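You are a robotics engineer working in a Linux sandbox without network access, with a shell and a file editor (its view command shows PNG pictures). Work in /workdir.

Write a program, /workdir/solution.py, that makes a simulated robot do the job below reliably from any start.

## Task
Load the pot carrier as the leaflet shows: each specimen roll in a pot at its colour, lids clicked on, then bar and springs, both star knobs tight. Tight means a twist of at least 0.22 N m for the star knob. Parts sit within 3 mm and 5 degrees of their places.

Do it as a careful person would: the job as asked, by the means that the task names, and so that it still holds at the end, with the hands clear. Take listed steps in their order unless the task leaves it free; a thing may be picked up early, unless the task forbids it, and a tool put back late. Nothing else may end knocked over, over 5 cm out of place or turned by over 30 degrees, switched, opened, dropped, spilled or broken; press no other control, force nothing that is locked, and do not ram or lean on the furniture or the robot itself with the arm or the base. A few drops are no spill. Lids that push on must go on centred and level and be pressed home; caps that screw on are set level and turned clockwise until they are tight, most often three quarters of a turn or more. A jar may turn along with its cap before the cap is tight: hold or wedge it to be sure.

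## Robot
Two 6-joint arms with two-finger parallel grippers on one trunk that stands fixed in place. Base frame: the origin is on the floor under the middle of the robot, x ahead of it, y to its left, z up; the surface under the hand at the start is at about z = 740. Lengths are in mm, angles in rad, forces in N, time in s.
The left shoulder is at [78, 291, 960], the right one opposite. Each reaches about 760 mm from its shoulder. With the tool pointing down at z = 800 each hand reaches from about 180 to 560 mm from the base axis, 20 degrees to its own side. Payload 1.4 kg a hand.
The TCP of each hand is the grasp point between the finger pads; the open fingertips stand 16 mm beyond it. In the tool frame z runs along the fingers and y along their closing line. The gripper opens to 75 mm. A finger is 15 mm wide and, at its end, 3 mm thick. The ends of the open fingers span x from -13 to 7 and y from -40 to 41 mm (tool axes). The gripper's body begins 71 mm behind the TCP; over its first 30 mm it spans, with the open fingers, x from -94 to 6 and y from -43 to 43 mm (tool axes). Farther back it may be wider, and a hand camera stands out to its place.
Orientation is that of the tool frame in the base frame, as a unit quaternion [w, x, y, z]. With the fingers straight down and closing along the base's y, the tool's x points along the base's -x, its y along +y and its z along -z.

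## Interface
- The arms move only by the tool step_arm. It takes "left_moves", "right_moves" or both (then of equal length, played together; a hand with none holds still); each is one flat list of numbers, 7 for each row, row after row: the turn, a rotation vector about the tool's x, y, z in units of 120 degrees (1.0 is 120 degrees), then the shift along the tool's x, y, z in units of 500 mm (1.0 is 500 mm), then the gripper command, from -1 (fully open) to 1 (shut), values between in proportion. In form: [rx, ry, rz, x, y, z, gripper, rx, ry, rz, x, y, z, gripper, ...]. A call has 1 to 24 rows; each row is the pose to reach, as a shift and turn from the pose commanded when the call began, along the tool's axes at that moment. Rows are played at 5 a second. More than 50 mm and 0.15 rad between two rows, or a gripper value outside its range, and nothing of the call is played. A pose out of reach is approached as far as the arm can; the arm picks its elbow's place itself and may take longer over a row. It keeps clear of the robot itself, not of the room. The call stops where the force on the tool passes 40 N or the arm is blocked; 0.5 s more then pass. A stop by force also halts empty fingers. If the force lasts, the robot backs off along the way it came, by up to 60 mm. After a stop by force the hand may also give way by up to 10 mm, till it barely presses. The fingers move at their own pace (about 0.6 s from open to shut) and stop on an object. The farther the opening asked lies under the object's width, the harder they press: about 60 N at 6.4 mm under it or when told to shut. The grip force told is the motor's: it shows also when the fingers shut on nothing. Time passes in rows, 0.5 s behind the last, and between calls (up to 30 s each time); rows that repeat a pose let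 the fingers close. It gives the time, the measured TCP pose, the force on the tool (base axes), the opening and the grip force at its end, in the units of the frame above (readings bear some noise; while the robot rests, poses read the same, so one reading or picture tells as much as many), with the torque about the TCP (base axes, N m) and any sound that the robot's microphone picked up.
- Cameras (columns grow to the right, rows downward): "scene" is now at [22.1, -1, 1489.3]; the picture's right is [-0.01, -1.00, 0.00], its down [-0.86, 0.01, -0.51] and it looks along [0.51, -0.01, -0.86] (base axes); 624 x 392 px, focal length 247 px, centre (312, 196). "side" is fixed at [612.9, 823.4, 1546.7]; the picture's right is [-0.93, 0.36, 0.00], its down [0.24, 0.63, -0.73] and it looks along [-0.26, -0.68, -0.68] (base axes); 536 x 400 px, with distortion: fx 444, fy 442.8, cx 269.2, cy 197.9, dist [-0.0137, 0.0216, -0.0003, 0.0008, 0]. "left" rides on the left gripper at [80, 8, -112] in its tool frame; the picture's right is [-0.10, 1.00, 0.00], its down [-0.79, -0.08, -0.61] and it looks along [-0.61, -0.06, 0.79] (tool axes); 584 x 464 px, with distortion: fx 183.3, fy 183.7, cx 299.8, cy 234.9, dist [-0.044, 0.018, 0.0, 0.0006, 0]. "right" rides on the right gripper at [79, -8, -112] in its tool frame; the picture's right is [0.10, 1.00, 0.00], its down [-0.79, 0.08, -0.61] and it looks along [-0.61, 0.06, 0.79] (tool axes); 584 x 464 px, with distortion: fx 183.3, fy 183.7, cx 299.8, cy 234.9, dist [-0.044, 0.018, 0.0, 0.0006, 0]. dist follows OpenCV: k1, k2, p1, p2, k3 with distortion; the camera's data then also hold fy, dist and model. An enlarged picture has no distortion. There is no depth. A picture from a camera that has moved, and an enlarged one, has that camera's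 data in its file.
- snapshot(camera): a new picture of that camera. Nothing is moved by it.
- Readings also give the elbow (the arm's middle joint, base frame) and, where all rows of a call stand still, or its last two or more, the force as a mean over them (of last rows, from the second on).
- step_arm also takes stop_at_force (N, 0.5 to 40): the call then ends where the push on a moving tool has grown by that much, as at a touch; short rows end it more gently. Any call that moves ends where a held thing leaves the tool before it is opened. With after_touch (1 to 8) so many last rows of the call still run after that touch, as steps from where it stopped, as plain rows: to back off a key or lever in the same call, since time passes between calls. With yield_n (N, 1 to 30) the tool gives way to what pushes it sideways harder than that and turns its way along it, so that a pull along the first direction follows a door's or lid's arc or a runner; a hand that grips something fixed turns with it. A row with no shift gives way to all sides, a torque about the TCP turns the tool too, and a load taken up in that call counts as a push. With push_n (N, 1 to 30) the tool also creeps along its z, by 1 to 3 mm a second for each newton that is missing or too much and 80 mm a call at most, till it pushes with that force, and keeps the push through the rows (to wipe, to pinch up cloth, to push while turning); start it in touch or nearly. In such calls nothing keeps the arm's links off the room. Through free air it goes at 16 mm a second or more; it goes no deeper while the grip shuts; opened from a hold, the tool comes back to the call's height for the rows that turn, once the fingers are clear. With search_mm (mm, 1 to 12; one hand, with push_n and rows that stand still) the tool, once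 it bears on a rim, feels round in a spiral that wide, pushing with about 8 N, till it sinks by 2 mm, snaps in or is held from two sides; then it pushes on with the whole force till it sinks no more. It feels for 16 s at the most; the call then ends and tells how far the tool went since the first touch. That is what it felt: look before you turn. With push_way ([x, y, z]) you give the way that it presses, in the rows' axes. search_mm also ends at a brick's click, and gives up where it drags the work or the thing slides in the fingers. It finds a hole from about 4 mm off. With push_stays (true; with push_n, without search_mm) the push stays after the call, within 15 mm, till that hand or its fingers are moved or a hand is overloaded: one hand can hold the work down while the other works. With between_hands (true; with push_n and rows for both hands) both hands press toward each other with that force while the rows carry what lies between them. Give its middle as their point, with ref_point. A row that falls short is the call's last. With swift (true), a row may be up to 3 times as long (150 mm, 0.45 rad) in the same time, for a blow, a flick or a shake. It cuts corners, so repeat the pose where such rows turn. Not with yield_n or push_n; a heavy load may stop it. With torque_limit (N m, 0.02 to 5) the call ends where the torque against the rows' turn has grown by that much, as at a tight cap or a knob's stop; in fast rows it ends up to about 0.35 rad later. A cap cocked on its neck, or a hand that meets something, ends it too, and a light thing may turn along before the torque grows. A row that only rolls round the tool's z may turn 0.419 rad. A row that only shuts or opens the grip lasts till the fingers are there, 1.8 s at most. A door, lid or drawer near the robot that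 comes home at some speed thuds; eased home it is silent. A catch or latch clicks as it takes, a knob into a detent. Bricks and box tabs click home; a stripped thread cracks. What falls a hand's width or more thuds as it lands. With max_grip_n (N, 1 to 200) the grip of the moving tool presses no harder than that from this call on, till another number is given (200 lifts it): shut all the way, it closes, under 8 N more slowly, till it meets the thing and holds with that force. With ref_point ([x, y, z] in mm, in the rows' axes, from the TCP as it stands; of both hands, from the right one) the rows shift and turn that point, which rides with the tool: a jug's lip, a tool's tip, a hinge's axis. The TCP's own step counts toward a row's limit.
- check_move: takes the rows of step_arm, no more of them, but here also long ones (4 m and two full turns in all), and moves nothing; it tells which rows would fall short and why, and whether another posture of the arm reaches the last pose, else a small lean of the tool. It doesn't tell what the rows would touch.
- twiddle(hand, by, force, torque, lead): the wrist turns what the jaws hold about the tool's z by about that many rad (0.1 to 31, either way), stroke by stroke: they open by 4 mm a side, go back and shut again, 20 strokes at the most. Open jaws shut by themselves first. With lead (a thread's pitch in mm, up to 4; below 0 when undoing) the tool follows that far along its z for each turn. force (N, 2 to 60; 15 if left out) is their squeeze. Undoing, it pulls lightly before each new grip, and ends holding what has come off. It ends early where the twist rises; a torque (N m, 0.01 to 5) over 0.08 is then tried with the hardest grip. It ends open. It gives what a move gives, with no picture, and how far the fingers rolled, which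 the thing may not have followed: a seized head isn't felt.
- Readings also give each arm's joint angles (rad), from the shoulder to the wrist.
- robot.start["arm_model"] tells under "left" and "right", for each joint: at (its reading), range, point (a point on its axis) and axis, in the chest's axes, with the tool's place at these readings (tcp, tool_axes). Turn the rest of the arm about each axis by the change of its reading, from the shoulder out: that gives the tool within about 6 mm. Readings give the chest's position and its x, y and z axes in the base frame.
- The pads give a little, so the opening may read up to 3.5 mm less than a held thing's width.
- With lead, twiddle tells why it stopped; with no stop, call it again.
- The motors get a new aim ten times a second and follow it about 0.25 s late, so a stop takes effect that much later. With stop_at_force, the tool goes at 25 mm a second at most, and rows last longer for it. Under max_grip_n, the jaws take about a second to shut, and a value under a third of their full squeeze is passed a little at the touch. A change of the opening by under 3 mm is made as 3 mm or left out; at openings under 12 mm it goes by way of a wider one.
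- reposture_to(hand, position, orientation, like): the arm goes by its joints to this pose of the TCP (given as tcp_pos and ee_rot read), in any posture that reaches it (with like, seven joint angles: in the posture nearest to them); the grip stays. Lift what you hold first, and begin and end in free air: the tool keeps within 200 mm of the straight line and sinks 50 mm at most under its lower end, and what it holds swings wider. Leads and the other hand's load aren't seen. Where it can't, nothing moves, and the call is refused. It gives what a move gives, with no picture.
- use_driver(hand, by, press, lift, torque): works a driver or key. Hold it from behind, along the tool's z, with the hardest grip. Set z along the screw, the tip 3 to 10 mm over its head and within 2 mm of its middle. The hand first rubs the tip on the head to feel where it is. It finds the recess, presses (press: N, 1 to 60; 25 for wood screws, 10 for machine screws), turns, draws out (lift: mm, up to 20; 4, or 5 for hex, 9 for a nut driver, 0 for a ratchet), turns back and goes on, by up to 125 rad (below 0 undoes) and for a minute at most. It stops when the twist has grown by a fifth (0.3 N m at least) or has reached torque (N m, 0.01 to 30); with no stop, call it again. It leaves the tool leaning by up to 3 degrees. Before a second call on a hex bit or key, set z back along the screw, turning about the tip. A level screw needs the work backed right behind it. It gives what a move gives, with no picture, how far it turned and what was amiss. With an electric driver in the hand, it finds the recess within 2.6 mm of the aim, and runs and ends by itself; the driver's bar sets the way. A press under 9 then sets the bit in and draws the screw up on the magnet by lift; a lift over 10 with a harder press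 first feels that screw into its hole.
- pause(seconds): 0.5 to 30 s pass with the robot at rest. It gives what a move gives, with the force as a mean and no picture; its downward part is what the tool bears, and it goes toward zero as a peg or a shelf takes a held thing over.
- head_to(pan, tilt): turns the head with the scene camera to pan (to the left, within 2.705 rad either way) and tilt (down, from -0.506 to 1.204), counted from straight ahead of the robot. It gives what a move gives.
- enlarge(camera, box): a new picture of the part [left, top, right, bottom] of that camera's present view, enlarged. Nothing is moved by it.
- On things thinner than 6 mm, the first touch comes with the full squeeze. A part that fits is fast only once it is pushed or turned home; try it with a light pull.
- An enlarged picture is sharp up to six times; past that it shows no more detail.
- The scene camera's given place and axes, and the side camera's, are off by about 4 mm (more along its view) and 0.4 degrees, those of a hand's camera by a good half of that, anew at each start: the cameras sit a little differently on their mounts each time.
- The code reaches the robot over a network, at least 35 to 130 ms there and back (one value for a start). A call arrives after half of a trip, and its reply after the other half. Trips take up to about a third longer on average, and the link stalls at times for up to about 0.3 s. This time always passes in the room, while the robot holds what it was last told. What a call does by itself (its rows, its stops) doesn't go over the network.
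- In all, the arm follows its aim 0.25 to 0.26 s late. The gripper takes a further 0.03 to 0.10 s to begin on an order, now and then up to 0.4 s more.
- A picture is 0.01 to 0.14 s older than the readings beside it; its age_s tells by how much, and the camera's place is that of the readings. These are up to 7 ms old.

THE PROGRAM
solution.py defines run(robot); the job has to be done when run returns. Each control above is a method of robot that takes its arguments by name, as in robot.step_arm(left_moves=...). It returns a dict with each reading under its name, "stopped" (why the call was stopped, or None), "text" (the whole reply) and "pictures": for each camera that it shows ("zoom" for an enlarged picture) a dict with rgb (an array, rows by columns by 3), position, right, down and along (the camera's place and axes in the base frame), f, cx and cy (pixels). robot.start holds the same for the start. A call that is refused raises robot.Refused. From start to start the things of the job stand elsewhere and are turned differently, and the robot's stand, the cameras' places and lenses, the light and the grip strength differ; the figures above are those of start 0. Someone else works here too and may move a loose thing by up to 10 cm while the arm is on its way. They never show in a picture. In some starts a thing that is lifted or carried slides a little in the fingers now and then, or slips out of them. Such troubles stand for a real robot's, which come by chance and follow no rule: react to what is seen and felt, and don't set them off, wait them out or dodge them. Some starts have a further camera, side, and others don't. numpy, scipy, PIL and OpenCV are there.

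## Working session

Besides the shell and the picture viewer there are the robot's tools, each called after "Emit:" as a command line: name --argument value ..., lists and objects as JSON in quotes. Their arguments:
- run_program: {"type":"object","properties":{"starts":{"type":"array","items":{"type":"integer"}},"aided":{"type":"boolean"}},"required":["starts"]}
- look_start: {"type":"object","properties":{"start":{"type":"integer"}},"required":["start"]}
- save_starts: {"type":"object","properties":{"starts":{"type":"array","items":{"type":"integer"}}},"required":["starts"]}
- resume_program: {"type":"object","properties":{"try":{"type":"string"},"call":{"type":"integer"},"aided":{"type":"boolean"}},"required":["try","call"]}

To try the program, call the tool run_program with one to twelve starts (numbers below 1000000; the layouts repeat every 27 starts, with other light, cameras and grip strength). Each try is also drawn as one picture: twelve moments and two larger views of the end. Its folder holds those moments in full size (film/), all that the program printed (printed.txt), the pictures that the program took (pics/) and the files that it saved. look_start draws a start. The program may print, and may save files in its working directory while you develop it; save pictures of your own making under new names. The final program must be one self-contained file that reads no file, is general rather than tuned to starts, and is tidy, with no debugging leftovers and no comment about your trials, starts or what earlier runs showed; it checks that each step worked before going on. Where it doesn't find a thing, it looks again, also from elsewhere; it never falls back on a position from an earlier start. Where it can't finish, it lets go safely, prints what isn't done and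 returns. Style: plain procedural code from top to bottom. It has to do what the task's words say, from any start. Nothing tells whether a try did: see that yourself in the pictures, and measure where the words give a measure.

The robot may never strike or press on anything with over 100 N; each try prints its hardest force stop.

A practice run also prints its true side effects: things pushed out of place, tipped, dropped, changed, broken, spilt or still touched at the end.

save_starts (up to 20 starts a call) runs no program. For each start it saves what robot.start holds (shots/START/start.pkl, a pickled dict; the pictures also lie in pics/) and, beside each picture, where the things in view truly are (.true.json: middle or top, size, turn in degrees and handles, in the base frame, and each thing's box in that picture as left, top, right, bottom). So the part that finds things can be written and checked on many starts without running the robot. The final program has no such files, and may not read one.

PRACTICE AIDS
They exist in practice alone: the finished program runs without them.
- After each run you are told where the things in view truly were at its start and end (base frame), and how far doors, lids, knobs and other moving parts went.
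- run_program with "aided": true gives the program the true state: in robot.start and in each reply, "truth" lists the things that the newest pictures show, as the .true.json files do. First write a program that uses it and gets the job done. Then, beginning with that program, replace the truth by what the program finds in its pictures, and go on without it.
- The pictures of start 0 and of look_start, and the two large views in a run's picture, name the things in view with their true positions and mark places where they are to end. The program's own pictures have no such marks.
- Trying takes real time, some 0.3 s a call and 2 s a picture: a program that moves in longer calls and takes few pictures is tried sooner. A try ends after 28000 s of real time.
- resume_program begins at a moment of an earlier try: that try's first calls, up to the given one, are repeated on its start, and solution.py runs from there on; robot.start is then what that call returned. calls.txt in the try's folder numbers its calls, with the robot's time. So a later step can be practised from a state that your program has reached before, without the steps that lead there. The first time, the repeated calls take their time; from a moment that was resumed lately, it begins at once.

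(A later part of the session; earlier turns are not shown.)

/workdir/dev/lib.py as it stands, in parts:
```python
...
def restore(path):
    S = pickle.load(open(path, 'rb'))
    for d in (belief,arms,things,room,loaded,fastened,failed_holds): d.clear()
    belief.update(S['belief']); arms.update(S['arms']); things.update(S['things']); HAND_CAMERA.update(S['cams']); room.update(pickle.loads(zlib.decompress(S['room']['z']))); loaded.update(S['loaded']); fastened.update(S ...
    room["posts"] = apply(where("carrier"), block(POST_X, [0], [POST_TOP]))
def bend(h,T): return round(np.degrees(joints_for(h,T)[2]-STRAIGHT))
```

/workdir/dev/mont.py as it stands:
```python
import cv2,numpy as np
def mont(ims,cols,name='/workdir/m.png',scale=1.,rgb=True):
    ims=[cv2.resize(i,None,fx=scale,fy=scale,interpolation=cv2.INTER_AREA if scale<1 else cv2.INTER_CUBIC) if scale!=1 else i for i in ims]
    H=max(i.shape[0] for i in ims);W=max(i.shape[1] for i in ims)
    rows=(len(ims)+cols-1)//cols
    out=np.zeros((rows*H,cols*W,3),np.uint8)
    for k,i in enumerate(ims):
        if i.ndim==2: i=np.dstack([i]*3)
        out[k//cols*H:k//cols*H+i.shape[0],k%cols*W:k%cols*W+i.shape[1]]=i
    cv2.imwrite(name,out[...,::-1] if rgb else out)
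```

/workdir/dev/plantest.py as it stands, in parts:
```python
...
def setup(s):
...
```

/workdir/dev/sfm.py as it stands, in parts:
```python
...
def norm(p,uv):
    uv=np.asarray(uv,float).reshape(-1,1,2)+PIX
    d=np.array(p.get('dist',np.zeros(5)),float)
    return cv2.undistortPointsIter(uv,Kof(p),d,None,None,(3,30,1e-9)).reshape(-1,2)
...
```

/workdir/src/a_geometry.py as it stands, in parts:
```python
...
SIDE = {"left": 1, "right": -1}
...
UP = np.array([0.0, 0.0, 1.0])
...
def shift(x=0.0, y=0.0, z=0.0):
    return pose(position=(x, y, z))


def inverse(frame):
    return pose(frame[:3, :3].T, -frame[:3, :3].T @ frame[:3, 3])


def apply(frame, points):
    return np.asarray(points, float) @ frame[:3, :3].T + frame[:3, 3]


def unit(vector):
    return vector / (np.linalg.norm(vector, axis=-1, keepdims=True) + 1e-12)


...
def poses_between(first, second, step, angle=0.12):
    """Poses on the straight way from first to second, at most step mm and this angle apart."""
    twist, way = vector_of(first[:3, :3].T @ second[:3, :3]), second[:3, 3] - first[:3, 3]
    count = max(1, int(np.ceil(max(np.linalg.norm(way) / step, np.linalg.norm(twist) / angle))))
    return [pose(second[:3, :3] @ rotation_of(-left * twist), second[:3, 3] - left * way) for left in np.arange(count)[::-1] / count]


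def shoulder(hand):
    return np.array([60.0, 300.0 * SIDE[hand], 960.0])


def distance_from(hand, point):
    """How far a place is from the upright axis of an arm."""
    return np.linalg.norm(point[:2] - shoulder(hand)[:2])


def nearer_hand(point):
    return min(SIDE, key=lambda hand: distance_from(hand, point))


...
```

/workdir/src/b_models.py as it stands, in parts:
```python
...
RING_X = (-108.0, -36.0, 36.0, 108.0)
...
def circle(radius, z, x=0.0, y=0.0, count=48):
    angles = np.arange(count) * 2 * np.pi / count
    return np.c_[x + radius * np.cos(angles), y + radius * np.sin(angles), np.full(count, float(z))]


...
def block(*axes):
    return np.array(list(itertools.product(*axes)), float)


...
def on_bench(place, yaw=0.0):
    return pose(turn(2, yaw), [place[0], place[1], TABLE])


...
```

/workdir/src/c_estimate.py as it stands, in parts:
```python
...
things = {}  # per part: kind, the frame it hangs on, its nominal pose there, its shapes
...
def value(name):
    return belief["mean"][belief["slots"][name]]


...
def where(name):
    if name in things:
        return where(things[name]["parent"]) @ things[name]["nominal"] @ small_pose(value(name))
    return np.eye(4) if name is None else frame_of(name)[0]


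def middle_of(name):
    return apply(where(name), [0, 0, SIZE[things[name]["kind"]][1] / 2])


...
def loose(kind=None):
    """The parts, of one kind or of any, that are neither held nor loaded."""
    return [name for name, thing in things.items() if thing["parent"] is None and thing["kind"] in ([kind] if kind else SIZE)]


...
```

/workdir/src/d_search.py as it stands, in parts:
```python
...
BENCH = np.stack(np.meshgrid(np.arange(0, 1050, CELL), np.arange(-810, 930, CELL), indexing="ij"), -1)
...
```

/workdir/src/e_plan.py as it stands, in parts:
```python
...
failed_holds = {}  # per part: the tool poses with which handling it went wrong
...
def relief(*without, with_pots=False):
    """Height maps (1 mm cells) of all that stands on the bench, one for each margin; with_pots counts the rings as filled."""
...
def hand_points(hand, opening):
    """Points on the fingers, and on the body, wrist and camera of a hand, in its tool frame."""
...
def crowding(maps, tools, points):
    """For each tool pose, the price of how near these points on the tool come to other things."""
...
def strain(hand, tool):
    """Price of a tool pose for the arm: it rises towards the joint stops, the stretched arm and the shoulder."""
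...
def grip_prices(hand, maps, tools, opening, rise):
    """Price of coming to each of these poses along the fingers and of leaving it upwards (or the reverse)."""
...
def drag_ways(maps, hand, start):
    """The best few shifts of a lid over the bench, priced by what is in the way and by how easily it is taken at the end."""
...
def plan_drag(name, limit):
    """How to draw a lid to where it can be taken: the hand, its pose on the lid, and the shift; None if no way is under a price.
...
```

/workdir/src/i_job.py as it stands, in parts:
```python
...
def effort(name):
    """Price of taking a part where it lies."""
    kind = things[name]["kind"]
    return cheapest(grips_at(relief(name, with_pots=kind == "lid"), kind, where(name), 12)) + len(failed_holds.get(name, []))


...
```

```bash
cd /workdir; cat src/g_survey.py; cat dev/debug.py dev/lib.py
```

```text
# ----------------------------------------------------------------------------
# Getting to know the bench and the arms
# ----------------------------------------------------------------------------

PARK = np.array([2.1, 0.0, 0.15, -0.25, 0.0, 0.0])
PARTS = {"bar": ("bar", ()), **{f"{colour} roll": ("roll", (colour,)) for colour in COLOURS},
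         **{f"{kind} {number + 1}": (kind, ()) for kind, count in (("lid", 4), ("pot", 4), ("spring", 2), ("knob", 2))
            for number in range(count)}}

last_seen = {}  # where the parts were that have got away
inspected = []  # the places that a hand has looked at closely in the present survey


def park(hand):
    """Swing an arm out of the way, and out of the head's view."""
    goal, q = PARK * [SIDE[hand], 1, 1, 1, 1, 1], joints_now(hand)
    if np.abs(goal - q).max() < 0.15:
        return
    if room:
        travel(hand, goal)
    else:
        glide(hand, [lifted(hand, where(hand), max(1010 - where(hand)[2, 3], 0)), np.r_[q[0], goal[1:]], goal])


def go_aloft(hand, place, height, yaw, lean):
    """Bring a hand over a place, or as near to it as it can be at ease."""
    maps, points = relief(), hand_points(hand, WIDEST)
    place = shoulder(hand) + turn(2, bearing(hand, place)) @ [max(distance_from(hand, place), 260), 0, 0]
    options = [lifted(hand, hand_pose([*place[:2], TABLE + height], yaw, lean), rise, back) for back in (0, 60, 120) for rise in (0, 50, 100)]
    options = [q for q in options if q is not None]
    arms[hand]["asked"] = WIDEST
    travel(hand, min(options, key=lambda q: crowding(maps, [tool_pose(hand, q)], points)[0], default=None))


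def look_at_fingertips(hand):
    """Learn how a hand's camera sits from a picture of the open fingertips."""
    add_thing("fingertips", "fingertips", np.eye(4))
    put("fingertips", hand, np.eye(4), [0.1, 0.1, 0.1, 0, 0, 0])
    view = picture(hand, box_around(picture(hand), apply(where(hand), block((-15, 5), (-42, 42), (0, 20))), 10))
    view["mask"] = np.zeros(view["size"][::-1], np.uint8)
    fit_view(view, ["fingertips"])
    if DEBUG: show(view)
    del things["fingertips"]


def calibrate(hand):
    """Learn an arm's errors and its camera's mount from pictures of the bench and of its own fingertips."""
    middle = where("carrier")[:3, 3]
    for swing, share, height, yaw, lean in ((0.3, 0.6, 270, -0.7, 0.15), (0, 0.75, 210, 0, 0.35), (-0.1, 0.8, 200, 0.7, 0.3)):
        direction = bearing(hand, middle) + swing * SIDE[hand]
        place = shoulder(hand) + turn(2, direction) @ [min(share * distance_from(hand, middle), 440), 0, 0]
        go_aloft(hand, place, height, direction + yaw * SIDE[hand], lean)
        look(hand, [apply(where("carrier"), [x, -40, 20]) for x in POST_X], 30)
        look_at_fingertips(hand)
    if DEBUG: log('  calibrated', hand, np.degrees(value((hand, 'offset'))), value((hand, 'mount')), value((hand, 'base'))[:3])
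    arms[hand]["calibrated"] = True


def use(hand):
    """Make way for a hand, and calibrate it the first time."""
    park("right" if hand == "left" else "left")
    if "calibrated" not in arms[hand]:
        calibrate(hand)


def scene_views(pan):
    """The head's picture of the bench, and six enlarged parts of it."""
    turn_head(pan)
    whole = picture("scene")
    return [whole] + [picture("scene", np.tile(whole["size"], 2) * [left, top, left + 0.32, top + 0.32])
                      for left in (0.065, 0.34, 0.615) for top in (0.18, 0.435)]


def hand_views(place, swing):
    """A hand's picture of a place on the bench and an enlarged one, kept with the pose that its camera had."""
    hand = nearer_hand(place)
    yaw = bearing(hand, place) + swing
    use(hand)
    go_aloft(hand, place - turn(2, yaw) @ [70, 0, 0], 180, yaw, 0.25)
    views = [picture(hand)]
    box = box_around(views[0], [[*place[:2], TABLE + 30]], 130)
    views += [] if box is None else [picture(hand, box)]
    for view in views:
        fit_view(view, list(things))
        if DEBUG: show(view)
    for view in views:
        view.update(mask=robot_mask(view), pose=camera_frame(view)[0], camera=None)
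    return views


def inspect(looks, place):
    """Add a hand's pictures of a place from two sides to these looks."""
    inspected.append(place)
    if DEBUG: log('  inspect', place)
    looks += [hand_views(place, swing) for swing in (0.8, -0.8)]


def shows(support):
    """Whether a part was found where it is believed to be, or was too much hidden to tell."""
    return support[0] < 0.25 or support[1] > 0.38


def lose(name):
    """Note that a part has got away."""
    last_seen[name] = middle_of(name)
    del things[name]


def lose_moved(views):
    """Fit the loose parts to new pictures, and lose those that are not where they were."""
    for name in loose():
        unsettle(name, 1.5)
    supports = [fit_view(view, list(things)) for view in views]
    for name in loose():
        shares = np.array([support[name] for support in supports])
        if shares[:, 0].max() > 0.5 and shares.prod(1).sum() < 0.5 * shares[:, 0].sum():
            lose(name)


def watch_bench():
    """See from the head that no loose part has been moved; a part that merely shows badly is doubted only once."""
    support = look_from_head([where(name)[:3, 3] for name in ["carrier", *loose()]], 70)[1]
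    moved = [name for name in loose() if support[name][0] > 0.6 and support[name][1] < 0.3 and "doubted" not in things[name]]
    for name in moved:
        things[name]["doubted"] = True
    require(not moved, "something seems to have moved: " + ", ".join(moved))


def missing():
    return [name for name in PARTS if name not in things]


def find_missing(looks, near=True):
    """Search all the pictures of these looks for the missing parts, then map what else stands on the bench."""
    views = [view for views in looks for view in views]
    for name in missing():
        search(views, name, *PARTS[name], last_seen.get(name) if near else None)
        if DEBUG: (name in last_seen or name not in things or len(looks) > 1) and log('  found', name, name in things and (middle_of(name), round(tilt_of(name))), last_seen.get(name))
    heights = np.full(BENCH.shape[:2], np.nan, np.float32)
    for seen in [*map(map_clutter, looks), room.get("foreign", np.nan)]:
        heights = np.where(np.isnan(heights), seen, heights)
    if not missing():
        heights = room["foreign"] = np.fmin(heights, room.get("foreign", np.nan))
    note_clutter(heights)
    if DEBUG: show_clutter(heights)
    if not missing():
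        for name in loose():  # what seems to stand amid foreign things may be a mere likeness
            if clutter_round(middle_of(name)) > 0.25 and all(np.linalg.norm(middle_of(name) - place) > 60 for place in inspected):
                place = middle_of(name)
                del things[name]
                inspect(looks, place)
                return find_missing(looks, near)
    return heights


def hidden_first(heights):
    """Places spread over the bench round the carrier; first those round which least has been seen."""
    places = apply(where("carrier"), block((-390, -195, 0, 195, 390), (-130, 90), [0]))
    unseen = cv2.blur(np.isnan(heights).astype(np.float32), (65, 65))
    return places[np.argsort(-sample_at(unseen, (places[:, 1::-1] - BENCH[0, 0, ::-1]) / CELL), kind="stable")]


def find_carrier():
    for pan in link["reply"]["head pan, tilt"][0] + np.array([0, 0.6, -0.6, 1.2, -1.2]):
        if "carrier" not in things:
            search(scene_views(np.clip(pan, -2.7, 2.7)), "carrier", "carrier")
    require("carrier" in things, "the carrier is not to be seen")


def survey():
    """Find every part that is not yet known or has got away: from the head, then from the hands, then to the sides."""
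    for hand in SIDE:
        park(hand)
    find_carrier()
    ahead = np.arctan2(*where("carrier")[1::-1, 3])
    looks = [scene_views(ahead)]
    inspected.clear()
    lose_moved(looks[0])
    heights = find_missing(looks)
    for hand in SIDE:
        if "calibrated" not in arms[hand] and distance_from(hand, where("carrier")[:3, 3]) < 800:
            use(hand)
    for name, place in list(last_seen.items()):
        if name in things and (tilt_of(name) > 18 or np.linalg.norm((middle_of(name) - place)[:2]) < 8):
            lose(name)  # the head alone cannot be sure of it
        if name not in things:
            inspect(looks, last_seen[name])
            heights = find_missing(looks)
    if missing() and last_seen:
        heights = find_missing(looks, near=False)
    for place in hidden_first(heights):
        if missing():
            looks.append(hand_views(place, 0))
            find_missing(looks)
    for pan in (ahead + 0.6, ahead - 0.6):
        if missing():
            for hand in SIDE:
                park(hand)
            looks.append(scene_views(pan))
            find_missing(looks)
    require(not missing(), "cannot find: " + ", ".join(missing()))
    last_seen.clear()
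import sys, zlib, pickle, time, copy, traceback
np.set_printoptions(precision=2, suppress=True, linewidth=200)
DEBUG = True
LOGF = open('log.txt', 'w', buffering=1)
JOINTF = open('joints.txt', 'w', buffering=1)
COUNT = {'call': 0, 'pic': 0}
def log(*a): print(*a, file=LOGF)
def trace(hand, n, options, reply):
    COUNT['call'] += 1
    a = arms[hand]; qa = solve_joints(hand, a['aim'])
    if qa is not None: print(COUNT['call'] + COUNT['pic'], reply['time_s'], SIDE[hand], n, a['load'], *np.round(np.degrees(np.r_[qa, a['read'], a['goal'], a['sag']]), 3), *np.round(a['way'], 2), sys._getframe(3).f_code.co_name, sys._getframe(min(5, len(traceback.extract_stack()) - 1)).f_code.co_name, file=JOINTF)
    extra = [l for l in reply['text'].split('\n') if not l.startswith(('time_s', 'left_', 'right_', 'chest', 'head', 'left joints', 'right joints', 'stops so far', 'stopped in'))]
    if extra or options or reply['stopped']:
        log('   call', COUNT['call'] + COUNT['pic'], 't', reply['time_s'], hand, n, options, 'F', reply[hand + '_wrist_force'], 'M', reply[hand + '_moment'], 'w', reply[hand + '_gripper_width'], reply[hand + '_gripper_force'], reply['stopped'], extra)
def record(view):
    COUNT['pic'] += 1
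    view['number'] = COUNT['pic']
    state = dict(belief=belief, arms=arms, things={n: {k: v for k, v in t.items()} for n, t in things.items()}, cams=HAND_CAMERA,
                 view={k: v for k, v in view.items() if k not in ('rgb', 'channels')}, jpg=cv2.imencode('.png', np.clip(view['rgb'] * 128, 0, 255).astype(np.uint8))[1])
    state['belief'] = {**belief, 'cov': belief['cov'].astype(np.float32)}
    if KEEP: pickle.dump(state, open('v%03d.pkl' % COUNT['pic'], 'wb'))
def show(view, text=''):
    im = np.clip(view['rgb'] * 150, 0, 255).astype(np.uint8)
    for l in view.get('lines', []):
        for p, g in zip(l['pixels'], l['good']): cv2.circle(im, tuple(int(x) for x in p * 8), 7, (0, 255, 0) if g else (255, 0, 255), -1, cv2.LINE_AA, 3)
    cv2.putText(im, f"{view['number']} {text}", (4, 16), 0, .55, (255, 255, 0), 2)
    cv2.imwrite('f%03d.jpg' % view['number'], im[..., ::-1], [cv2.IMWRITE_JPEG_QUALITY, 88])
KEEP = True
VERBOSE = False
def checkpoint(tag):
    pickle.dump(dict(loaded=loaded, fastened=fastened, belief=belief, arms=arms, things=things, cams=HAND_CAMERA, room={'z': zlib.compress(pickle.dumps(room), 1)}, snaps=link['snaps'], failed=failed_holds, count=COUNT, reply={k: v for k, v in link['reply'].items() if k != 'pictures'}), open(f'cp_{tag}.pkl', 'wb'))
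def restore(robot, path):
    S = pickle.load(open(path, 'rb'))
    belief.update(S['belief']); arms.update(S['arms']); things.update(S['things']); HAND_CAMERA.update(S['cams']); room.update(pickle.loads(zlib.decompress(S['room']['z']))); loaded.update(S['loaded']); fastened.update(S['fastened'])
    link.update(robot=robot, reply=S['reply'], snaps=S['snaps'])
def exerted(hand):
    """Force and torque that the pads exert, told from how far the joints are held off their aims."""
    arm = arms[hand]
    aim = solve_joints(hand, arm["aim"])
    torques = STIFFNESS * ((arm["q"] if aim is None else aim) - arm["q"] - arm["sag"] - LAG * arm["way"])
    weights = 1 / (STIFFNESS * LAG)
    return np.linalg.lstsq(np.vstack([levers(hand, arm["q"]) * weights[:, None], np.diag([0.1, 0.1, 0.1, 8, 8, 0.5])]),
                           np.r_[torques * weights, np.zeros(6)])[0]

def overtighten(hand, tool_at, last, x):
    if not OVERTIGHTEN or x < 0: return
    T = where(hand); yaw = np.arctan2(-T[0, 1], T[1, 1]) - 0.05
    for k in range(30):
        yaw -= 0.05
        reply = follow(hand, [tool_at(yaw)], free=False, push=1.5)
        log('   over', k, reply[hand + '_moment'], exerted(hand), reply['stopped'])
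        if reply['stopped'] or reply[hand + '_moment'][2] > 1.0: break
OVERTIGHTEN = False

STOP_AFTER = None
def sabotage(hand, name): pass
def resume(robot): pass
def show_clutter(heights):
    im = cv2.applyColorMap(np.nan_to_num(heights).astype(np.uint8), cv2.COLORMAP_JET); im[heights == 0] = 255; im[np.isnan(heights)] = 150
    for n in things:
        for so in things[n]['solids']: cv2.polylines(im, [cv2.convexHull(((apply(where(n), corners_of(so))[:, :2] - BENCH[0, 0]) / CELL)[:, ::-1].astype(np.int32))], True, (0, 0, 0))
    cv2.imwrite('c%03d.png' % COUNT['pic'], im[::-1, ::-1])
import glob,pickle,sys,time,os
sys.path.insert(0,'/workdir/dev')
for _f in sorted(glob.glob('/workdir/src/[a-z]_*.py')): exec(compile(open(_f).read(),_f,'exec'))
from mont import mont
np.set_printoptions(precision=2,suppress=True,linewidth=170)
def readpose(r,h):
    w,x,y,z=r[h+'_ee_rot'];return pose(Rotation.from_quat([x,y,z,w]).as_matrix(),r[h+'_tcp_pos'])
def set_arms(r):
    for h in SIDE:
        q=solve_joints(h,readpose(r,h));a=arms.setdefault(h,{'load':0.,'q':q+1})
        if np.abs(q-a['q']).max()>.004: set_slot((h,'play'),PLAY);a['dir']=np.sign(q-a['q']);a['q']=q
        a['opening']=r[h+'_gripper_width']
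def draw(view,scale=1,mask=False):
    im=np.clip(view['rgb']*150,0,255).astype(np.uint8)
    if mask and 'mask' in view: im[...,2]=np.where(view['mask']>0,im[...,2]//2+100,im[...,2])
    im=cv2.resize(im,None,fx=scale,fy=scale,interpolation=cv2.INTER_CUBIC)
    for l in view.get('lines',[]):
        for p,g in zip(l['pixels'],l['good']): cv2.circle(im,tuple(int(x) for x in ((p+.5)*scale-.5)*8),8,(0,255,0) if g else (255,0,255),-1,cv2.LINE_AA,3)
    return im
def kind_of(n):
    n=n.split()[-1]
    return n
def add_truth(th,sig=2.):
    for k,t in enumerate(th):
        kind=kind_of(t['name']);col=(t['name'].split()[0],) if kind=='roll' else ()
        s=ON_TABLE*sig
        if kind=='bar': s[5]=.02
        add_thing(f'{kind}{k}',kind,pose(turn(2,np.radians(t['yaw'])),[*t['centre'][:2],TABLE]),s,col)
def hand_cams(A):
    for h in SIDE:
        ls=[l for l in A if l['cam']==h and not l['zoom']]
        HAND_CAMERA[h]=inverse(readpose(ls[0]['read'],h))@make_view(h,ls[0]['pic'])['pose'] if ls else pose(rotation_of([-.533,-.483,1.415]),[79,-8,-112])

def set_pic(l):
    set_arms(l['read'])
    v=make_view(l['cam'],l['pic'])
    if l['cam'] in SIDE: arms[l['cam']]['q']=solve_joints(l['cam'],v['pose']@inverse(HAND_CAMERA[l['cam']]))
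    return v
DEBUG=False

def log(*a): print(*a)
ORDER=[('carrier','carrier',()),('bar','bar',())]+[(f'pot{k}','pot',()) for k in range(4)]+[(f'lid{k}','lid',()) for k in range(4)]+[(c,'roll',(c,)) for c in COLOURS]+[(f'spring{k}','spring',()) for k in range(2)]+[(f'knob{k}','knob',()) for k in range(2)]
VERBOSE=False
def replay(run,n):
    d=sorted(glob.glob(f'/workdir/runs/{run}*'))[0]
    S=pickle.load(open(f'{d}/v{n:03d}.pkl','rb'))
    belief.clear();belief.update(S['belief']);belief['cov']=belief['cov'].astype(float)
    arms.clear();arms.update(S['arms']);things.clear();things.update(S['things']);HAND_CAMERA.update(S['cams'])
    v=S['view'];v['rgb']=cv2.imdecode(S['jpg'],1).astype(np.float32)/128;v['channels']={};v['number']=n
    return v
import zlib
def restore(path):
    S = pickle.load(open(path, 'rb'))
    for d in (belief,arms,things,room,loaded,fastened,failed_holds): d.clear()
    belief.update(S['belief']); arms.update(S['arms']); things.update(S['things']); HAND_CAMERA.update(S['cams']); room.update(pickle.loads(zlib.decompress(S['room']['z']))); loaded.update(S['loaded']); fastened.update(S['fastened'])
    room["posts"] = apply(where("carrier"), block(POST_X, [0], [POST_TOP]))
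def bend(h,T): return round(np.degrees(joints_for(h,T)[2]-STRAIGHT))
```

```bash
cd /workdir; cat src/a_geometry.py src/b_models.py
```

```text
import itertools

import cv2
import numpy as np
from scipy.sparse import csr_matrix
from scipy.sparse.csgraph import dijkstra
from scipy.spatial import KDTree
from scipy.spatial.transform import Rotation

cv2.setNumThreads(1)


def require(condition, trouble):
    """Break off the present step unless a condition holds."""
    if not condition:
        raise RuntimeError(trouble)


# ----------------------------------------------------------------------------
# Frames and arm kinematics (mm, rad)
# ----------------------------------------------------------------------------

SIDE = {"left": 1, "right": -1}
TABLE = 740.0
UP = np.array([0.0, 0.0, 1.0])
POINT_DOWN = np.diag([-1.0, 1.0, -1.0])
LINKS = np.array([[20, 0, 0], [0, 0, 264], [245, 0, 60], [0, 0, -74.07], [0, 0, 0], [-44, 0, -166.23]])
JOINT_AXES = (2, 1, 1, 1, 0, 2)
STRAIGHT = -np.arctan2(LINKS[2, 0], LINKS[2, 2])  # elbow angle of the stretched arm
LEAST_BEND = 0.42  # with the elbow straighter than this, readings of pose and force are at times far off
JOINT_LOW = np.array([-2.5, -1.536, STRAIGHT + 0.08, -3.107, -1.536, -2.059])
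JOINT_HIGH = np.array([2.5, 2.059, 1.483, -0.035, 1.536, 2.059])


def turn(axis, angle):
    c, s = np.cos(angle), np.sin(angle)
    if axis == 0:
        return np.array([[1, 0, 0], [0, c, -s], [0, s, c]])
    if axis == 1:
        return np.array([[c, 0, s], [0, 1, 0], [-s, 0, c]])
    return np.array([[c, -s, 0], [s, c, 0], [0, 0, 1]])


def pose(rotation=np.eye(3), position=(0, 0, 0)):
    result = np.eye(4)
    result[:3, :3], result[:3, 3] = rotation, position
    return result


def shift(x=0.0, y=0.0, z=0.0):
    return pose(position=(x, y, z))


def inverse(frame):
    return pose(frame[:3, :3].T, -frame[:3, :3].T @ frame[:3, 3])


def apply(frame, points):
    return np.asarray(points, float) @ frame[:3, :3].T + frame[:3, 3]


def unit(vector):
    return vector / (np.linalg.norm(vector, axis=-1, keepdims=True) + 1e-12)


def rotation_of(vector):
    return cv2.Rodrigues(np.array(vector, float))[0]


def vector_of(rotation):
    return Rotation.from_matrix(rotation).as_rotvec()


def small_pose(values):
    return pose(rotation_of(values[3:]), values[:3])


def wrap(angle):
    return (angle + np.pi) % (2 * np.pi) - np.pi


def poses_between(first, second, step, angle=0.12):
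    """Poses on the straight way from first to second, at most step mm and this angle apart."""
    twist, way = vector_of(first[:3, :3].T @ second[:3, :3]), second[:3, 3] - first[:3, 3]
    count = max(1, int(np.ceil(max(np.linalg.norm(way) / step, np.linalg.norm(twist) / angle))))
    return [pose(second[:3, :3] @ rotation_of(-left * twist), second[:3, 3] - left * way) for left in np.arange(count)[::-1] / count]


def shoulder(hand):
    return np.array([60.0, 300.0 * SIDE[hand], 960.0])


def distance_from(hand, point):
    """How far a place is from the upright axis of an arm."""
    return np.linalg.norm(point[:2] - shoulder(hand)[:2])


def nearer_hand(point):
    return min(SIDE, key=lambda hand: distance_from(hand, point))


def bearing(hand, point):
    """Direction in which the arm has to swing to point at a place."""
    return np.arctan2(point[1] - shoulder(hand)[1], point[0] - shoulder(hand)[0])


def chain(hand, q):
    """Tool pose, and a point on and the direction of each joint's axis."""
    point, rotation, points, axes = shoulder(hand), np.eye(3), [], []
    for angle, axis, link in zip(q, JOINT_AXES, LINKS):
        points.append(point)
        axes.append(rotation[:, axis])
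        rotation = rotation @ turn(axis, angle)
        point = point + rotation @ link
    return pose(rotation @ POINT_DOWN, point), np.array(points), np.array(axes)


def forward(hand, q):
    return chain(hand, q)[0]


def solve_joints(hand, tool):
    """Joint angles for a tool pose, or None where the arm is too short."""
    rotation = tool[:3, :3] @ POINT_DOWN
    wrist = tool[:3, 3] - rotation @ LINKS[5] - shoulder(hand)
    yaw = np.arctan2(wrist[1], wrist[0])
    local = turn(2, -yaw) @ rotation
    pitch = np.arctan2(local[0, 2], local[2, 2])
    reach = turn(2, -yaw) @ wrist - turn(1, pitch) @ LINKS[3] - LINKS[0]
    upper, lower = LINKS[1, 2], np.hypot(LINKS[2, 0], LINKS[2, 2])
    cosine = (reach @ reach - upper**2 - lower**2) / (2 * upper * lower)
    if abs(cosine) > 1:
        return None
    bend = np.arccos(cosine)
    lift = np.arctan2(reach[0], reach[2]) - np.arctan2(lower * np.sin(bend), upper + lower * np.cos(bend))
    elbow = bend + STRAIGHT
    swing = -np.arcsin(np.clip(local[1, 2], -1, 1))
    return np.array([yaw, lift, elbow, pitch - lift - elbow, swing, np.arctan2(local[1, 0], local[1, 1])])


def joint_room(q):
    """Angle left before the nearest joint stop; negative beyond it."""
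    return -1.0 if q is None else float(np.min(np.minimum(q - JOINT_LOW, JOINT_HIGH - q)))


def hand_pose(position, yaw, lean=0.0, cant=0.0):
    """Tool pointing down, leaning about its closing line towards yaw, canted about the line it faces along."""
    return pose(turn(2, yaw) @ turn(0, cant) @ turn(1, -lean) @ POINT_DOWN, position)


def gravity_torques(tool, points, axes, load):
    """Torque (N m) that the links' weight and a load (kg) put on each joint."""
    centres = np.array([(points[1] + points[2]) / 2, (points[2] + points[3]) / 2, points[3], points[4],
                        apply(tool, [-34, 0, -96]), tool[:3, 3]])
    masses = np.array([1.2, 1.0, 0.35, 0.35, 0.75, load])
    carried = masses * (np.array([1, 2, 3, 4, 5, 5]) >= np.arange(6)[:, None])
    lever = carried @ centres - carried.sum(1)[:, None] * points
    return 9.81e-3 * (axes[:, 1] * lever[:, 0] - axes[:, 0] * lever[:, 1])


# ----------------------------------------------------------------------------
# Shapes of the parts and of the gripper
# ----------------------------------------------------------------------------

COLOURS = ("red", "yellow", "green", "blue")
PLATE_TOP, RING_TOP, POST_SHOULDER, POST_TOP = 12.0, 30.0, 98.0, 144.0
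ROLL_SEAT, LID_SEAT = 4.0, 71.0  # over the pot's foot
BAR_SEAT, SPRING_SEAT, KNOB_SEAT, THREAD_START = 99.0, 113.0, 133.5, 139.0  # over the bench
RING_X = (-108.0, -36.0, 36.0, 108.0)
POST_X = (-165.0, 165.0)
LABEL_Y = -42.0
SIZE = {  # radius, height
    "pot": (23.0, 80.0), "roll": (15.4, 63.0), "lid": (27.0, 16.0),
    "spring": (8.6, 20.0), "knob": (17.5, 25.0), "bar": (14.0, 14.0),
}
TILTS = {  # degrees from upright at which a part can come to rest
    "pot": (0, 90, 180), "roll": (0, 90), "lid": (0, 90, 180), "spring": (0, 90), "knob": (0, 60, 90, 180), "bar": (0,),
}
HAND_CAMERA = {}


def circle(radius, z, x=0.0, y=0.0, count=48):
    angles = np.arange(count) * 2 * np.pi / count
    return np.c_[x + radius * np.cos(angles), y + radius * np.sin(angles), np.full(count, float(z))]


def lathe(profile, x=0.0, y=0.0):
    return np.vstack([circle(radius, z, x, y) for radius, z in profile])


def block(*axes):
    return np.array(list(itertools.product(*axes)), float)


def shape(points, channel, sign=1, error=0.15, covers=()):
    """A convex outline; sign tells if the channel is higher inside (1), or may be higher on either side (0)."""
    return {"points": points, "channel": channel, "sign": sign, "error": error, "covers": covers,
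            "flat": np.ptp(points[:, 2]) == 0}


def shapes_of(kind, colours):
    """The outlines by which a part is seen, in its own frame; the first is the one that it is searched by."""
    if kind == "carrier":
        labels = [block((x - 20, x + 20), (LABEL_Y - 7, LABEL_Y + 7), [PLATE_TOP + 0.1]) for x in RING_X]
        post = [(4, POST_SHOULDER), (4, POST_TOP - 1.3), (2.7, POST_TOP)]
        return ([shape(label, colour) for label, colour in zip(labels, colours)]
                + [shape(circle(4.35, 14, x, y), "dark", 1, 0.3) for x in (-172, 172) for y in (-41, 28)]
                + [shape(circle(radius, 29.7, x), "dark", 0, 0.3) for x in RING_X for radius in (25.2, 28.8)]
                + [shape(lathe(post, x), "dark", 0, 0.2) for x in POST_X])
    if kind == "fingertips":
        tip = np.array([[5.4, 37.45, 16], [6.1, 40.2, 15.9], [-7.1, 37.65, 16.8], [-31.3, 38.5, -10], [1.3, 47.3, 0]])
        return [shape(tip * [1, side, 1], "dark") for side in (-1, 1)]
    if kind == "bar":
        return ([shape(block((-182, 182), (-14, 14), (0, 14)), "red")]
                + [shape(circle(5, 14, x), "dark") for x in POST_X])
    if kind == "pot":
        return [shape(circle(20.2, 79.3), "dark"), shape(lathe([(22.3, 0), (22.9, 0.7), (22.9, 79.3), (22.3, 80)]), "dark", 0, 0.3)]
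    if kind == "lid":
        return [shape(lathe([(27, 0.7), (27, 14.6), (25.8, 16)]), "teal")]
    if kind == "roll":
        return [shape(lathe([(15.6, 0), (15.6, 63)]), "pale " + colours[0], 1, 0.6)]
    if kind == "spring":
        return [shape(lathe([(8.6, 1.6), (8.6, 18.4)]), "yellow", 1, 0.3)]
    return [shape(lathe([(15.6, 12.3), (16.8, 13.8), (16.8, 23.7), (15.7, 25)]), "dark", 1, 0.8),
            shape(lathe([(10.05, 0), (10.05, 12)]), "dark", covers=solids_of(kind)[1:])]


def solids_of(kind):
    """Upright cylinders (x, y, radius, bottom, top) and boxes (low corner, high corner) that fill a part."""
    if kind == "carrier":
        return ([(x, 0, 29, PLATE_TOP, RING_TOP) for x in RING_X]
                + [(x, 0, 7, PLATE_TOP, POST_SHOULDER) for x in POST_X]
                + [(x, 0, 4, POST_SHOULDER, POST_TOP) for x in POST_X] + [((-185, -55, 0), (185, 38, PLATE_TOP))])
    if kind == "fingertips":
        return []
    if kind == "bar":
        return [((-182, -14, 0), (182, 14, 14))]
    if kind == "knob":
        return [(0, 0, 10, 0, 12), (0, 0, 18, 12, 25)]
    return [(0, 0, SIZE[kind][0], 0, SIZE[kind][1])]


def corners_of(solid, swell=0.0):
    """Points that span a solid, swollen to all sides."""
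    if len(solid) == 2:
        return block(*[(low - swell, high + swell) for low, high in zip(*solid)])
    x, y, radius, bottom, top = solid
    return lathe([(radius + swell, bottom - swell), (radius + swell, top + swell)], x, y)


def solid_distance(solid, points):
    """Signed distance of points from a solid, all in the solid's frame."""
    if len(solid) == 2:
        beyond = np.maximum(solid[0] - points, points - solid[1])
    else:
        x, y, radius, bottom, top = solid
        beyond = np.stack([np.hypot(points[..., 0] - x, points[..., 1] - y) - radius,
                           np.maximum(bottom - points[..., 2], points[..., 2] - top)], -1)
    return np.sqrt(np.square(np.maximum(beyond, 0)).sum(-1)) + np.minimum(beyond.max(-1), 0)


def on_bench(place, yaw=0.0):
    return pose(turn(2, yaw), [place[0], place[1], TABLE])


def resting(kind, place, yaw=0.0, tilt=0):
    """The pose of a part on the bench with its middle over a place, its top tilted by so many degrees towards yaw."""
    frame = pose(turn(2, yaw) @ turn(1, np.radians(tilt))) @ shift(z=-SIZE[kind][1] / 2)
    lowest = min(apply(frame, corners_of(solid))[:, 2].min() for solid in solids_of(kind))
    return shift(place[0], place[1], TABLE - lowest) @ frame


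def at_rest(kind, frame):
    """The pose on the bench that a part takes when it is let go in this one."""
    tilt = min(TILTS[kind], key=lambda tilt: abs(np.cos(np.radians(tilt)) - frame[2, 2]))
    heading = frame[:2, 2 if tilt % 180 else 0]
    return resting(kind, apply(frame, [0, 0, SIZE[kind][1] / 2]), np.arctan2(heading[1], heading[0]), tilt)


PLATFORM = block(range(-210, 151, 30), range(-420, 421, 30), (830, 850))  # the plate that the arms stand on

# Sections of a finger: tool z, least and greatest tool x, thickness.
FINGER = np.array([[16, -7, 6, 3], [0, -22, 6, 9], [-10, -31, 7, 14], [-30, -47, 7, 21],
                   [-42, -62, 7, 23], [-50, -94, 7, 24], [-66, -94, 7, 24]], float)


def gripper_pieces(opening):
    """Convex pieces of the fingers and the gripper's body, in the tool frame."""
    pieces = [block((-94, 6), (-44, 44), (-86, -60)), lathe([(30, -80), (30, -200)], -44)]
    for side in (-1, 1):
        sections = [block((low, high), (side * opening / 2, side * (opening / 2 + thick)), [z])
                    for z, low, high, thick in FINGER]
        pieces += [np.vstack(pair) for pair in zip(sections, sections[1:])]
    return pieces
```

```bash
cd /workdir/dev; cat > t11.py <<'EOF'
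from plantest import *
import lib
for s in eval(sys.argv[1]):
    F=setup(s)
    for h in SIDE: value((h,'base'))[:2]-=float(sys.argv[2])*unit(F[:2,3])
    rings = apply(where("carrier"), block(RING_X, [0], [0]))
    print(s,'carrier',F[:2,3].round(),'rings',rings[:,:2].round().tolist())
    for name in loose('lid'):
        place = middle_of(name)
        way = np.linspace(shoulder(nearer_hand(place)), place, 50)
        gap=np.linalg.norm((way[:, None] - rings)[..., :2], axis=-1).min()
        print(name,place.round(),apply(inverse(F),place).round(),'dist',round(distance_from(nearer_hand(place),place)),'gap',round(gap),'effort',round(effort(name),1))
        if effort(name)>2.5:
            lib.DEBUG=True;plan_drag(name,np.inf);lib.DEBUG=False
            print([(round(p,1),w.round()[:2].tolist()) for p,w in drag_ways(relief(name,with_pots=True),nearer_hand(place),on_bench(place)[:3,3])])
    print([(n,apply(inverse(F),middle_of(n))[:2].round().tolist()) for n in loose()])
EOF
python3 t11.py "[23,5]" 0
```

```text
23 carrier [459. 388.] rings [[383.0, 464.0], [434.0, 413.0], [484.0, 362.0], [535.0, 311.0]]
lid11 [566. 192. 748.] [214. -63.   8.] dist 517 gap 110 effort 0.8
lid12 [706.  94. 748.] [383. -33.   8.] dist 678 gap 155 effort 1.3
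lid13 [759. 354. 748.] [236. 188.   8.] dist 701 gap 25 effort inf
   drag plan 31.68 (array([-71.43, -69.99,   0.  ]), 'behind', 19, 'tilt', np.float64(50.0), array([ 10.,  82., -50., -81.,  -3.,  87.]))
[(np.float64(2.8), [-71.0, -70.0]), (np.float64(3.9), [-121.0, -119.0]), (np.float64(4.3), [-93.0, -91.0]), (np.float64(15.8), [-130.0, -10.0]), (np.float64(17.0), [-91.0, -41.0])]
lid14 [742. 191. 748.] [339.  61.   8.] dist 691 gap 86 effort inf
   drag plan 2.91 (array([-69.12,  11.05,   0.  ]), 'behind', 20, 'tilt', np.float64(45.0), array([ -10.,   80.,  -51.,  -73.,  -10., -100.]))
[(np.float64(0.8), [-69.0, 11.0]), (np.float64(1.0), [-61.0, 34.0]), (np.float64(1.1), [-99.0, 16.0]), (np.float64(1.2), [-69.0, -13.0]), (np.float64(1.4), [-46.0, 53.0])]
[('pot0', [-385.0, -10.0]), ('roll1', [-256.0, -159.0]), ('pot2', [-296.0, -83.0]), ('roll3', [-310.0, -160.0]), ('pot4', [-363.0, 150.0]), ('roll5', [-219.0, -29.0]), ('pot6', [-137.0, 92.0]), ('roll7', [-390.0, -142.0]), ('bar', [35.0, -153.0]), ('spring9', [295.0, -170.0]), ('spring10', [353.0, -113.0]), ('lid11', [214.0, -63.0]), ('lid12', [383.0, -33.0]), ('lid13', [236.0, 188.0]), ('lid14', [339.0, 61.0]), ('knob15', [301.0, -67.0])]
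5 carrier [599. -50.] rings [[599.0, 58.0], [599.0, -14.0], [599.0, -86.0], [599.0, -158.0]]
lid11 [ 667. -212.  748.] [162.  67.   8.] dist 613 gap 63 effort inf
   drag plan 4.82 (array([ 21.92, -66.48,   0.  ]), 'behind', 5, 'tilt', np.float64(50.0), array([ -3.,  67., -21., -87.,  31., -60.]))
[(np.float64(2.3), [22.0, -66.0]), (np.float64(2.5), [31.0, -95.0]), (np.float64(2.6), [41.0, -123.0]), (np.float64(3.4), [43.0, -55.0]), (np.float64(3.5), [25.0, -31.0])]
lid12 [ 575. -381.  748.] [331. -25.   8.] dist 521 gap 224 effort 0.1
lid13 [ 749. -199.  748.] [150. 149.   8.] dist 696 gap 62 effort inf
   drag plan 47.04 (array([-36.91, -92.94,   0.  ]), 'behind', 7, 'tilt', np.float64(60.0), array([  1.,  84., -56., -74.,  43.,  78.]))
[(np.float64(13.6), [-63.0, -158.0]), (np.float64(13.6), [-48.0, -121.0]), (np.float64(16.8), [-37.0, -93.0]), (np.float64(inf), [15.0, 37.0]), (np.float64(inf), [26.0, 65.0])]
lid14 [ 640. -475.  748.] [425.  39.   8.] dist 606 gap 292 effort 0.3
[('pot0', [-383.0, -61.0]), ('roll1', [-305.0, -217.0]), ('pot2', [-228.0, -188.0]), ('roll3', [-477.0, -73.0]), ('pot4', [-301.0, -37.0]), ('roll5', [-225.0, -57.0]), ('pot6', [-213.0, 149.0]), ('roll7', [-272.0, -116.0]), ('bar', [16.0, -172.0]), ('spring9', [210.0, -120.0]), ('spring10', [359.0, -229.0]), ('lid11', [162.0, 67.0]), ('lid12', [331.0, -25.0]), ('lid13', [150.0, 149.0]), ('lid14', [425.0, 39.0]), ('knob15', [298.0, -121.0])]
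```

```bash
cd /workdir/dev; cat > t12.py <<'EOF'
from lib import *
import lib
for s in eval(sys.argv[1]):
    restore(f'/workdir/runs/026_start{s}/cp_load_pot108.pkl');failed_holds.clear()
    for k in [k for k in things if things[k]['parent'] not in (None,) and k!='carrier']: things[k]['solids']=[]
    F=where('carrier')
    rings = apply(where("carrier"), block(RING_X, [0], [0]))
    print(s,'carrier',F[:2,3].round(),[value((h,'base'))[:3].round() for h in SIDE])
    for name in loose('lid'):
        place = middle_of(name)
        way = np.linspace(shoulder(nearer_hand(place)), place, 50)
        gap=np.linalg.norm((way[:, None] - rings)[..., :2], axis=-1).min()
        print(name,place.round(),apply(inverse(F),place).round(),'dist',round(distance_from(nearer_hand(place),place)),'gap',round(gap),'effort',round(effort(name),1))
        if effort(name)>2.5:
            lib.DEBUG=True;plan_drag(name,np.inf);lib.DEBUG=False
EOF
python3 t12.py "[77,131,59,113]"; ls ../runs/026_start59/c*.png | head -3
```

```text
77 carrier [462. 387.] [array([-0., -2.,  0.]), array([-13.,  -3.,  -1.])]
lid 1 [761. 352. 748.] [236. 187.   8.] dist 703 gap 25 effort inf
   drag plan 31.22 (array([-63.84, -28.72,   0.  ]), 'behind', 36, 'tilt', np.float64(60.0), array([  6.,  84., -44., -98.,  13.,  97.]))
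lid 2 [744. 188. 748.] [340.  60.   8.] dist 693 gap 87 effort inf
   drag plan 3.54 (array([-68.77, -13.05,   0.  ]), 'behind', 6, 'tilt', np.float64(45.0), array([ -10.,   76.,  -41.,  -78.,  -10., -100.]))
lid 3 [707.  92. 748.] [382. -34.   8.] dist 680 gap 157 effort 1.4
lid 4 [568. 190. 748.] [215. -64.   8.] dist 520 gap 112 effort 0.5
131 carrier [459. 387.] [array([-2., -3.,  0.]), array([-13.,  -5.,   0.])]
lid 1 [759. 352. 748.] [236. 187.   8.] dist 700 gap 25 effort inf
   drag plan 31.71 (array([-71.58, -69.83,   0.  ]), 'behind', 19, 'tilt', np.float64(50.0), array([ 10.,  84., -53., -80.,  -3.,  87.]))
lid 2 [742. 189. 748.] [340.  60.   8.] dist 691 gap 87 effort inf
   drag plan 3.28 (array([-69.09,  11.23,   0.  ]), 'behind', 20, 'tilt', np.float64(45.0), array([ -10.,   82.,  -53.,  -72.,  -10., -100.]))
lid 3 [705.  93. 748.] [382. -34.   8.] dist 678 gap 156 effort 1.4
lid 4 [565. 190. 748.] [215. -64.   8.] dist 517 gap 112 effort 0.6
59 carrier [599. -50.] [array([-17.,  -0.,  -2.]), array([14., -4., -1.])]
lid 1 [ 749. -198.  748.] [149. 149.   8.] dist 696 gap 61 effort 2.6
   drag plan 4.67 (array([-36.78, -92.99,   0.  ]), 'behind', 21, 'tilt', np.float64(60.0), array([  3.,  80., -48., -78.,  43.,  77.]))
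lid 2 [ 641. -475.  748.] [425.  40.   8.] dist 607 gap 292 effort 0.6
lid 3 [ 576. -381.  748.] [331. -25.   8.] dist 523 gap 224 effort 0.1
lid 4 [ 667. -212.  748.] [162.  67.   8.] dist 613 gap 63 effort inf
   drag plan 4.51 (array([ 43.36, -54.96,   0.  ]), 'behind', 5, 'tilt', np.float64(55.0), array([  -3.,   64.,   -9., -101.,   33.,  -63.]))
113 carrier [599. -56.] [array([-13.,   1.,   1.]), array([10., -2., -3.])]
lid 1 [ 746. -206.  748.] [149. 149.   8.] dist 693 gap 62 effort 2.6
   drag plan 4.69 (array([-37.82, -92.57,   0.  ]), 'behind', 21, 'tilt', np.float64(60.0), array([  2.,  80., -48., -78.,  43.,  78.]))
lid 2 [ 571. -387.  748.] [331. -25.   8.] dist 518 gap 224 effort 0.1
lid 3 [ 634. -482.  748.] [425.  40.   8.] dist 602 gap 292 effort 0.3
lid 4 [ 664. -219.  748.] [162.  67.   8.] dist 609 gap 63 effort inf
   drag plan 4.52 (array([ 42.76, -55.42,   0.  ]), 'behind', 5, 'tilt', np.float64(55.0), array([  -4.,   64.,   -9., -100.,   34.,  -62.]))
../runs/026_start59/c014.png
../runs/026_start59/c225.png
../runs/026_start59/c304.png
```

```bash
cd /workdir/dev; cat > t13.py <<'EOF'
from lib import *
import lib
ims=[]
for s in eval(sys.argv[1]):
    restore(f'/workdir/runs/026_start{s}/cp_load_pot108.pkl');failed_holds.clear()
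    for k in [k for k in things if things[k]['parent'] not in (None,) and k!='carrier']: things[k]['solids']=[]
    name='lid 1';place=middle_of(name)
    maps=relief(name)
    print([(round(p,1),w.round()[:2].tolist()) for p,w in drag_ways(relief(name,with_pots=True),nearer_hand(place),on_bench(place)[:3,3])])
    h,T,w=plan_drag(name,np.inf)
    moving = poses_between(shift(z=-3) @ T, shift(*(w - 3 * UP)) @ T, 10)
    print(w,'crowd',crowding(maps,moving,hand_points(h,0)),'strain',np.round([strain(h,m) for m in moving],1),'bend',[bend(h,m) for m in moving],'touch',grip_prices(h,maps,[shift(z=3)@T],0,20))
    c=((place[:2]-BENCH[0,0])).astype(int)
    for l in (4,1):
        im=cv2.applyColorMap(maps[l],cv2.COLORMAP_JET);im[maps[l]==0]=255
        cv2.circle(im,(int(c[1]),int(c[0])),27,(0,0,0),1)
        im=im[c[0]-300:c[0]+150,c[1]-225:c[1]+225][::-1,::-1];ims.append(im)
cv2.imwrite('/workdir/m.png',np.vstack([np.hstack(ims[i:i+2]) for i in range(0,len(ims),2)]))
EOF
python3 t13.py "[77,59]"
```

```text
[(np.float64(2.6), [-72.0, -70.0]), (np.float64(2.9), [-91.0, -41.0]), (np.float64(3.2), [-130.0, -10.0]), (np.float64(3.9), [-64.0, -29.0]), (np.float64(4.1), [-93.0, -91.0])]
[-63.84 -28.72   0.  ] crowd [12. 12. 12. 12. 12. 12. 12.] strain [0 0 0 0 0 0 0] bend [39, 45, 50, 54, 59, 63, 67] touch [15.31]
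[(np.float64(1.4), [-48.0, -121.0]), (np.float64(1.5), [-37.0, -93.0]), (np.float64(1.5), [-63.0, -158.0]), (np.float64(2.2), [-26.0, -65.0]), (np.float64(7.3), [-27.0, -30.0])]
[-36.78 -92.99   0.  ] crowd [0.3 0.3 0.  0.3 0.3 0.3 0.  0.  0.  0.3] strain [0.4 0.2 0.1 0.  0.  0.  0.  0.  0.  0. ] bend [31, 34, 36, 38, 40, 42, 43, 45, 46, 47] touch [0.67]
```

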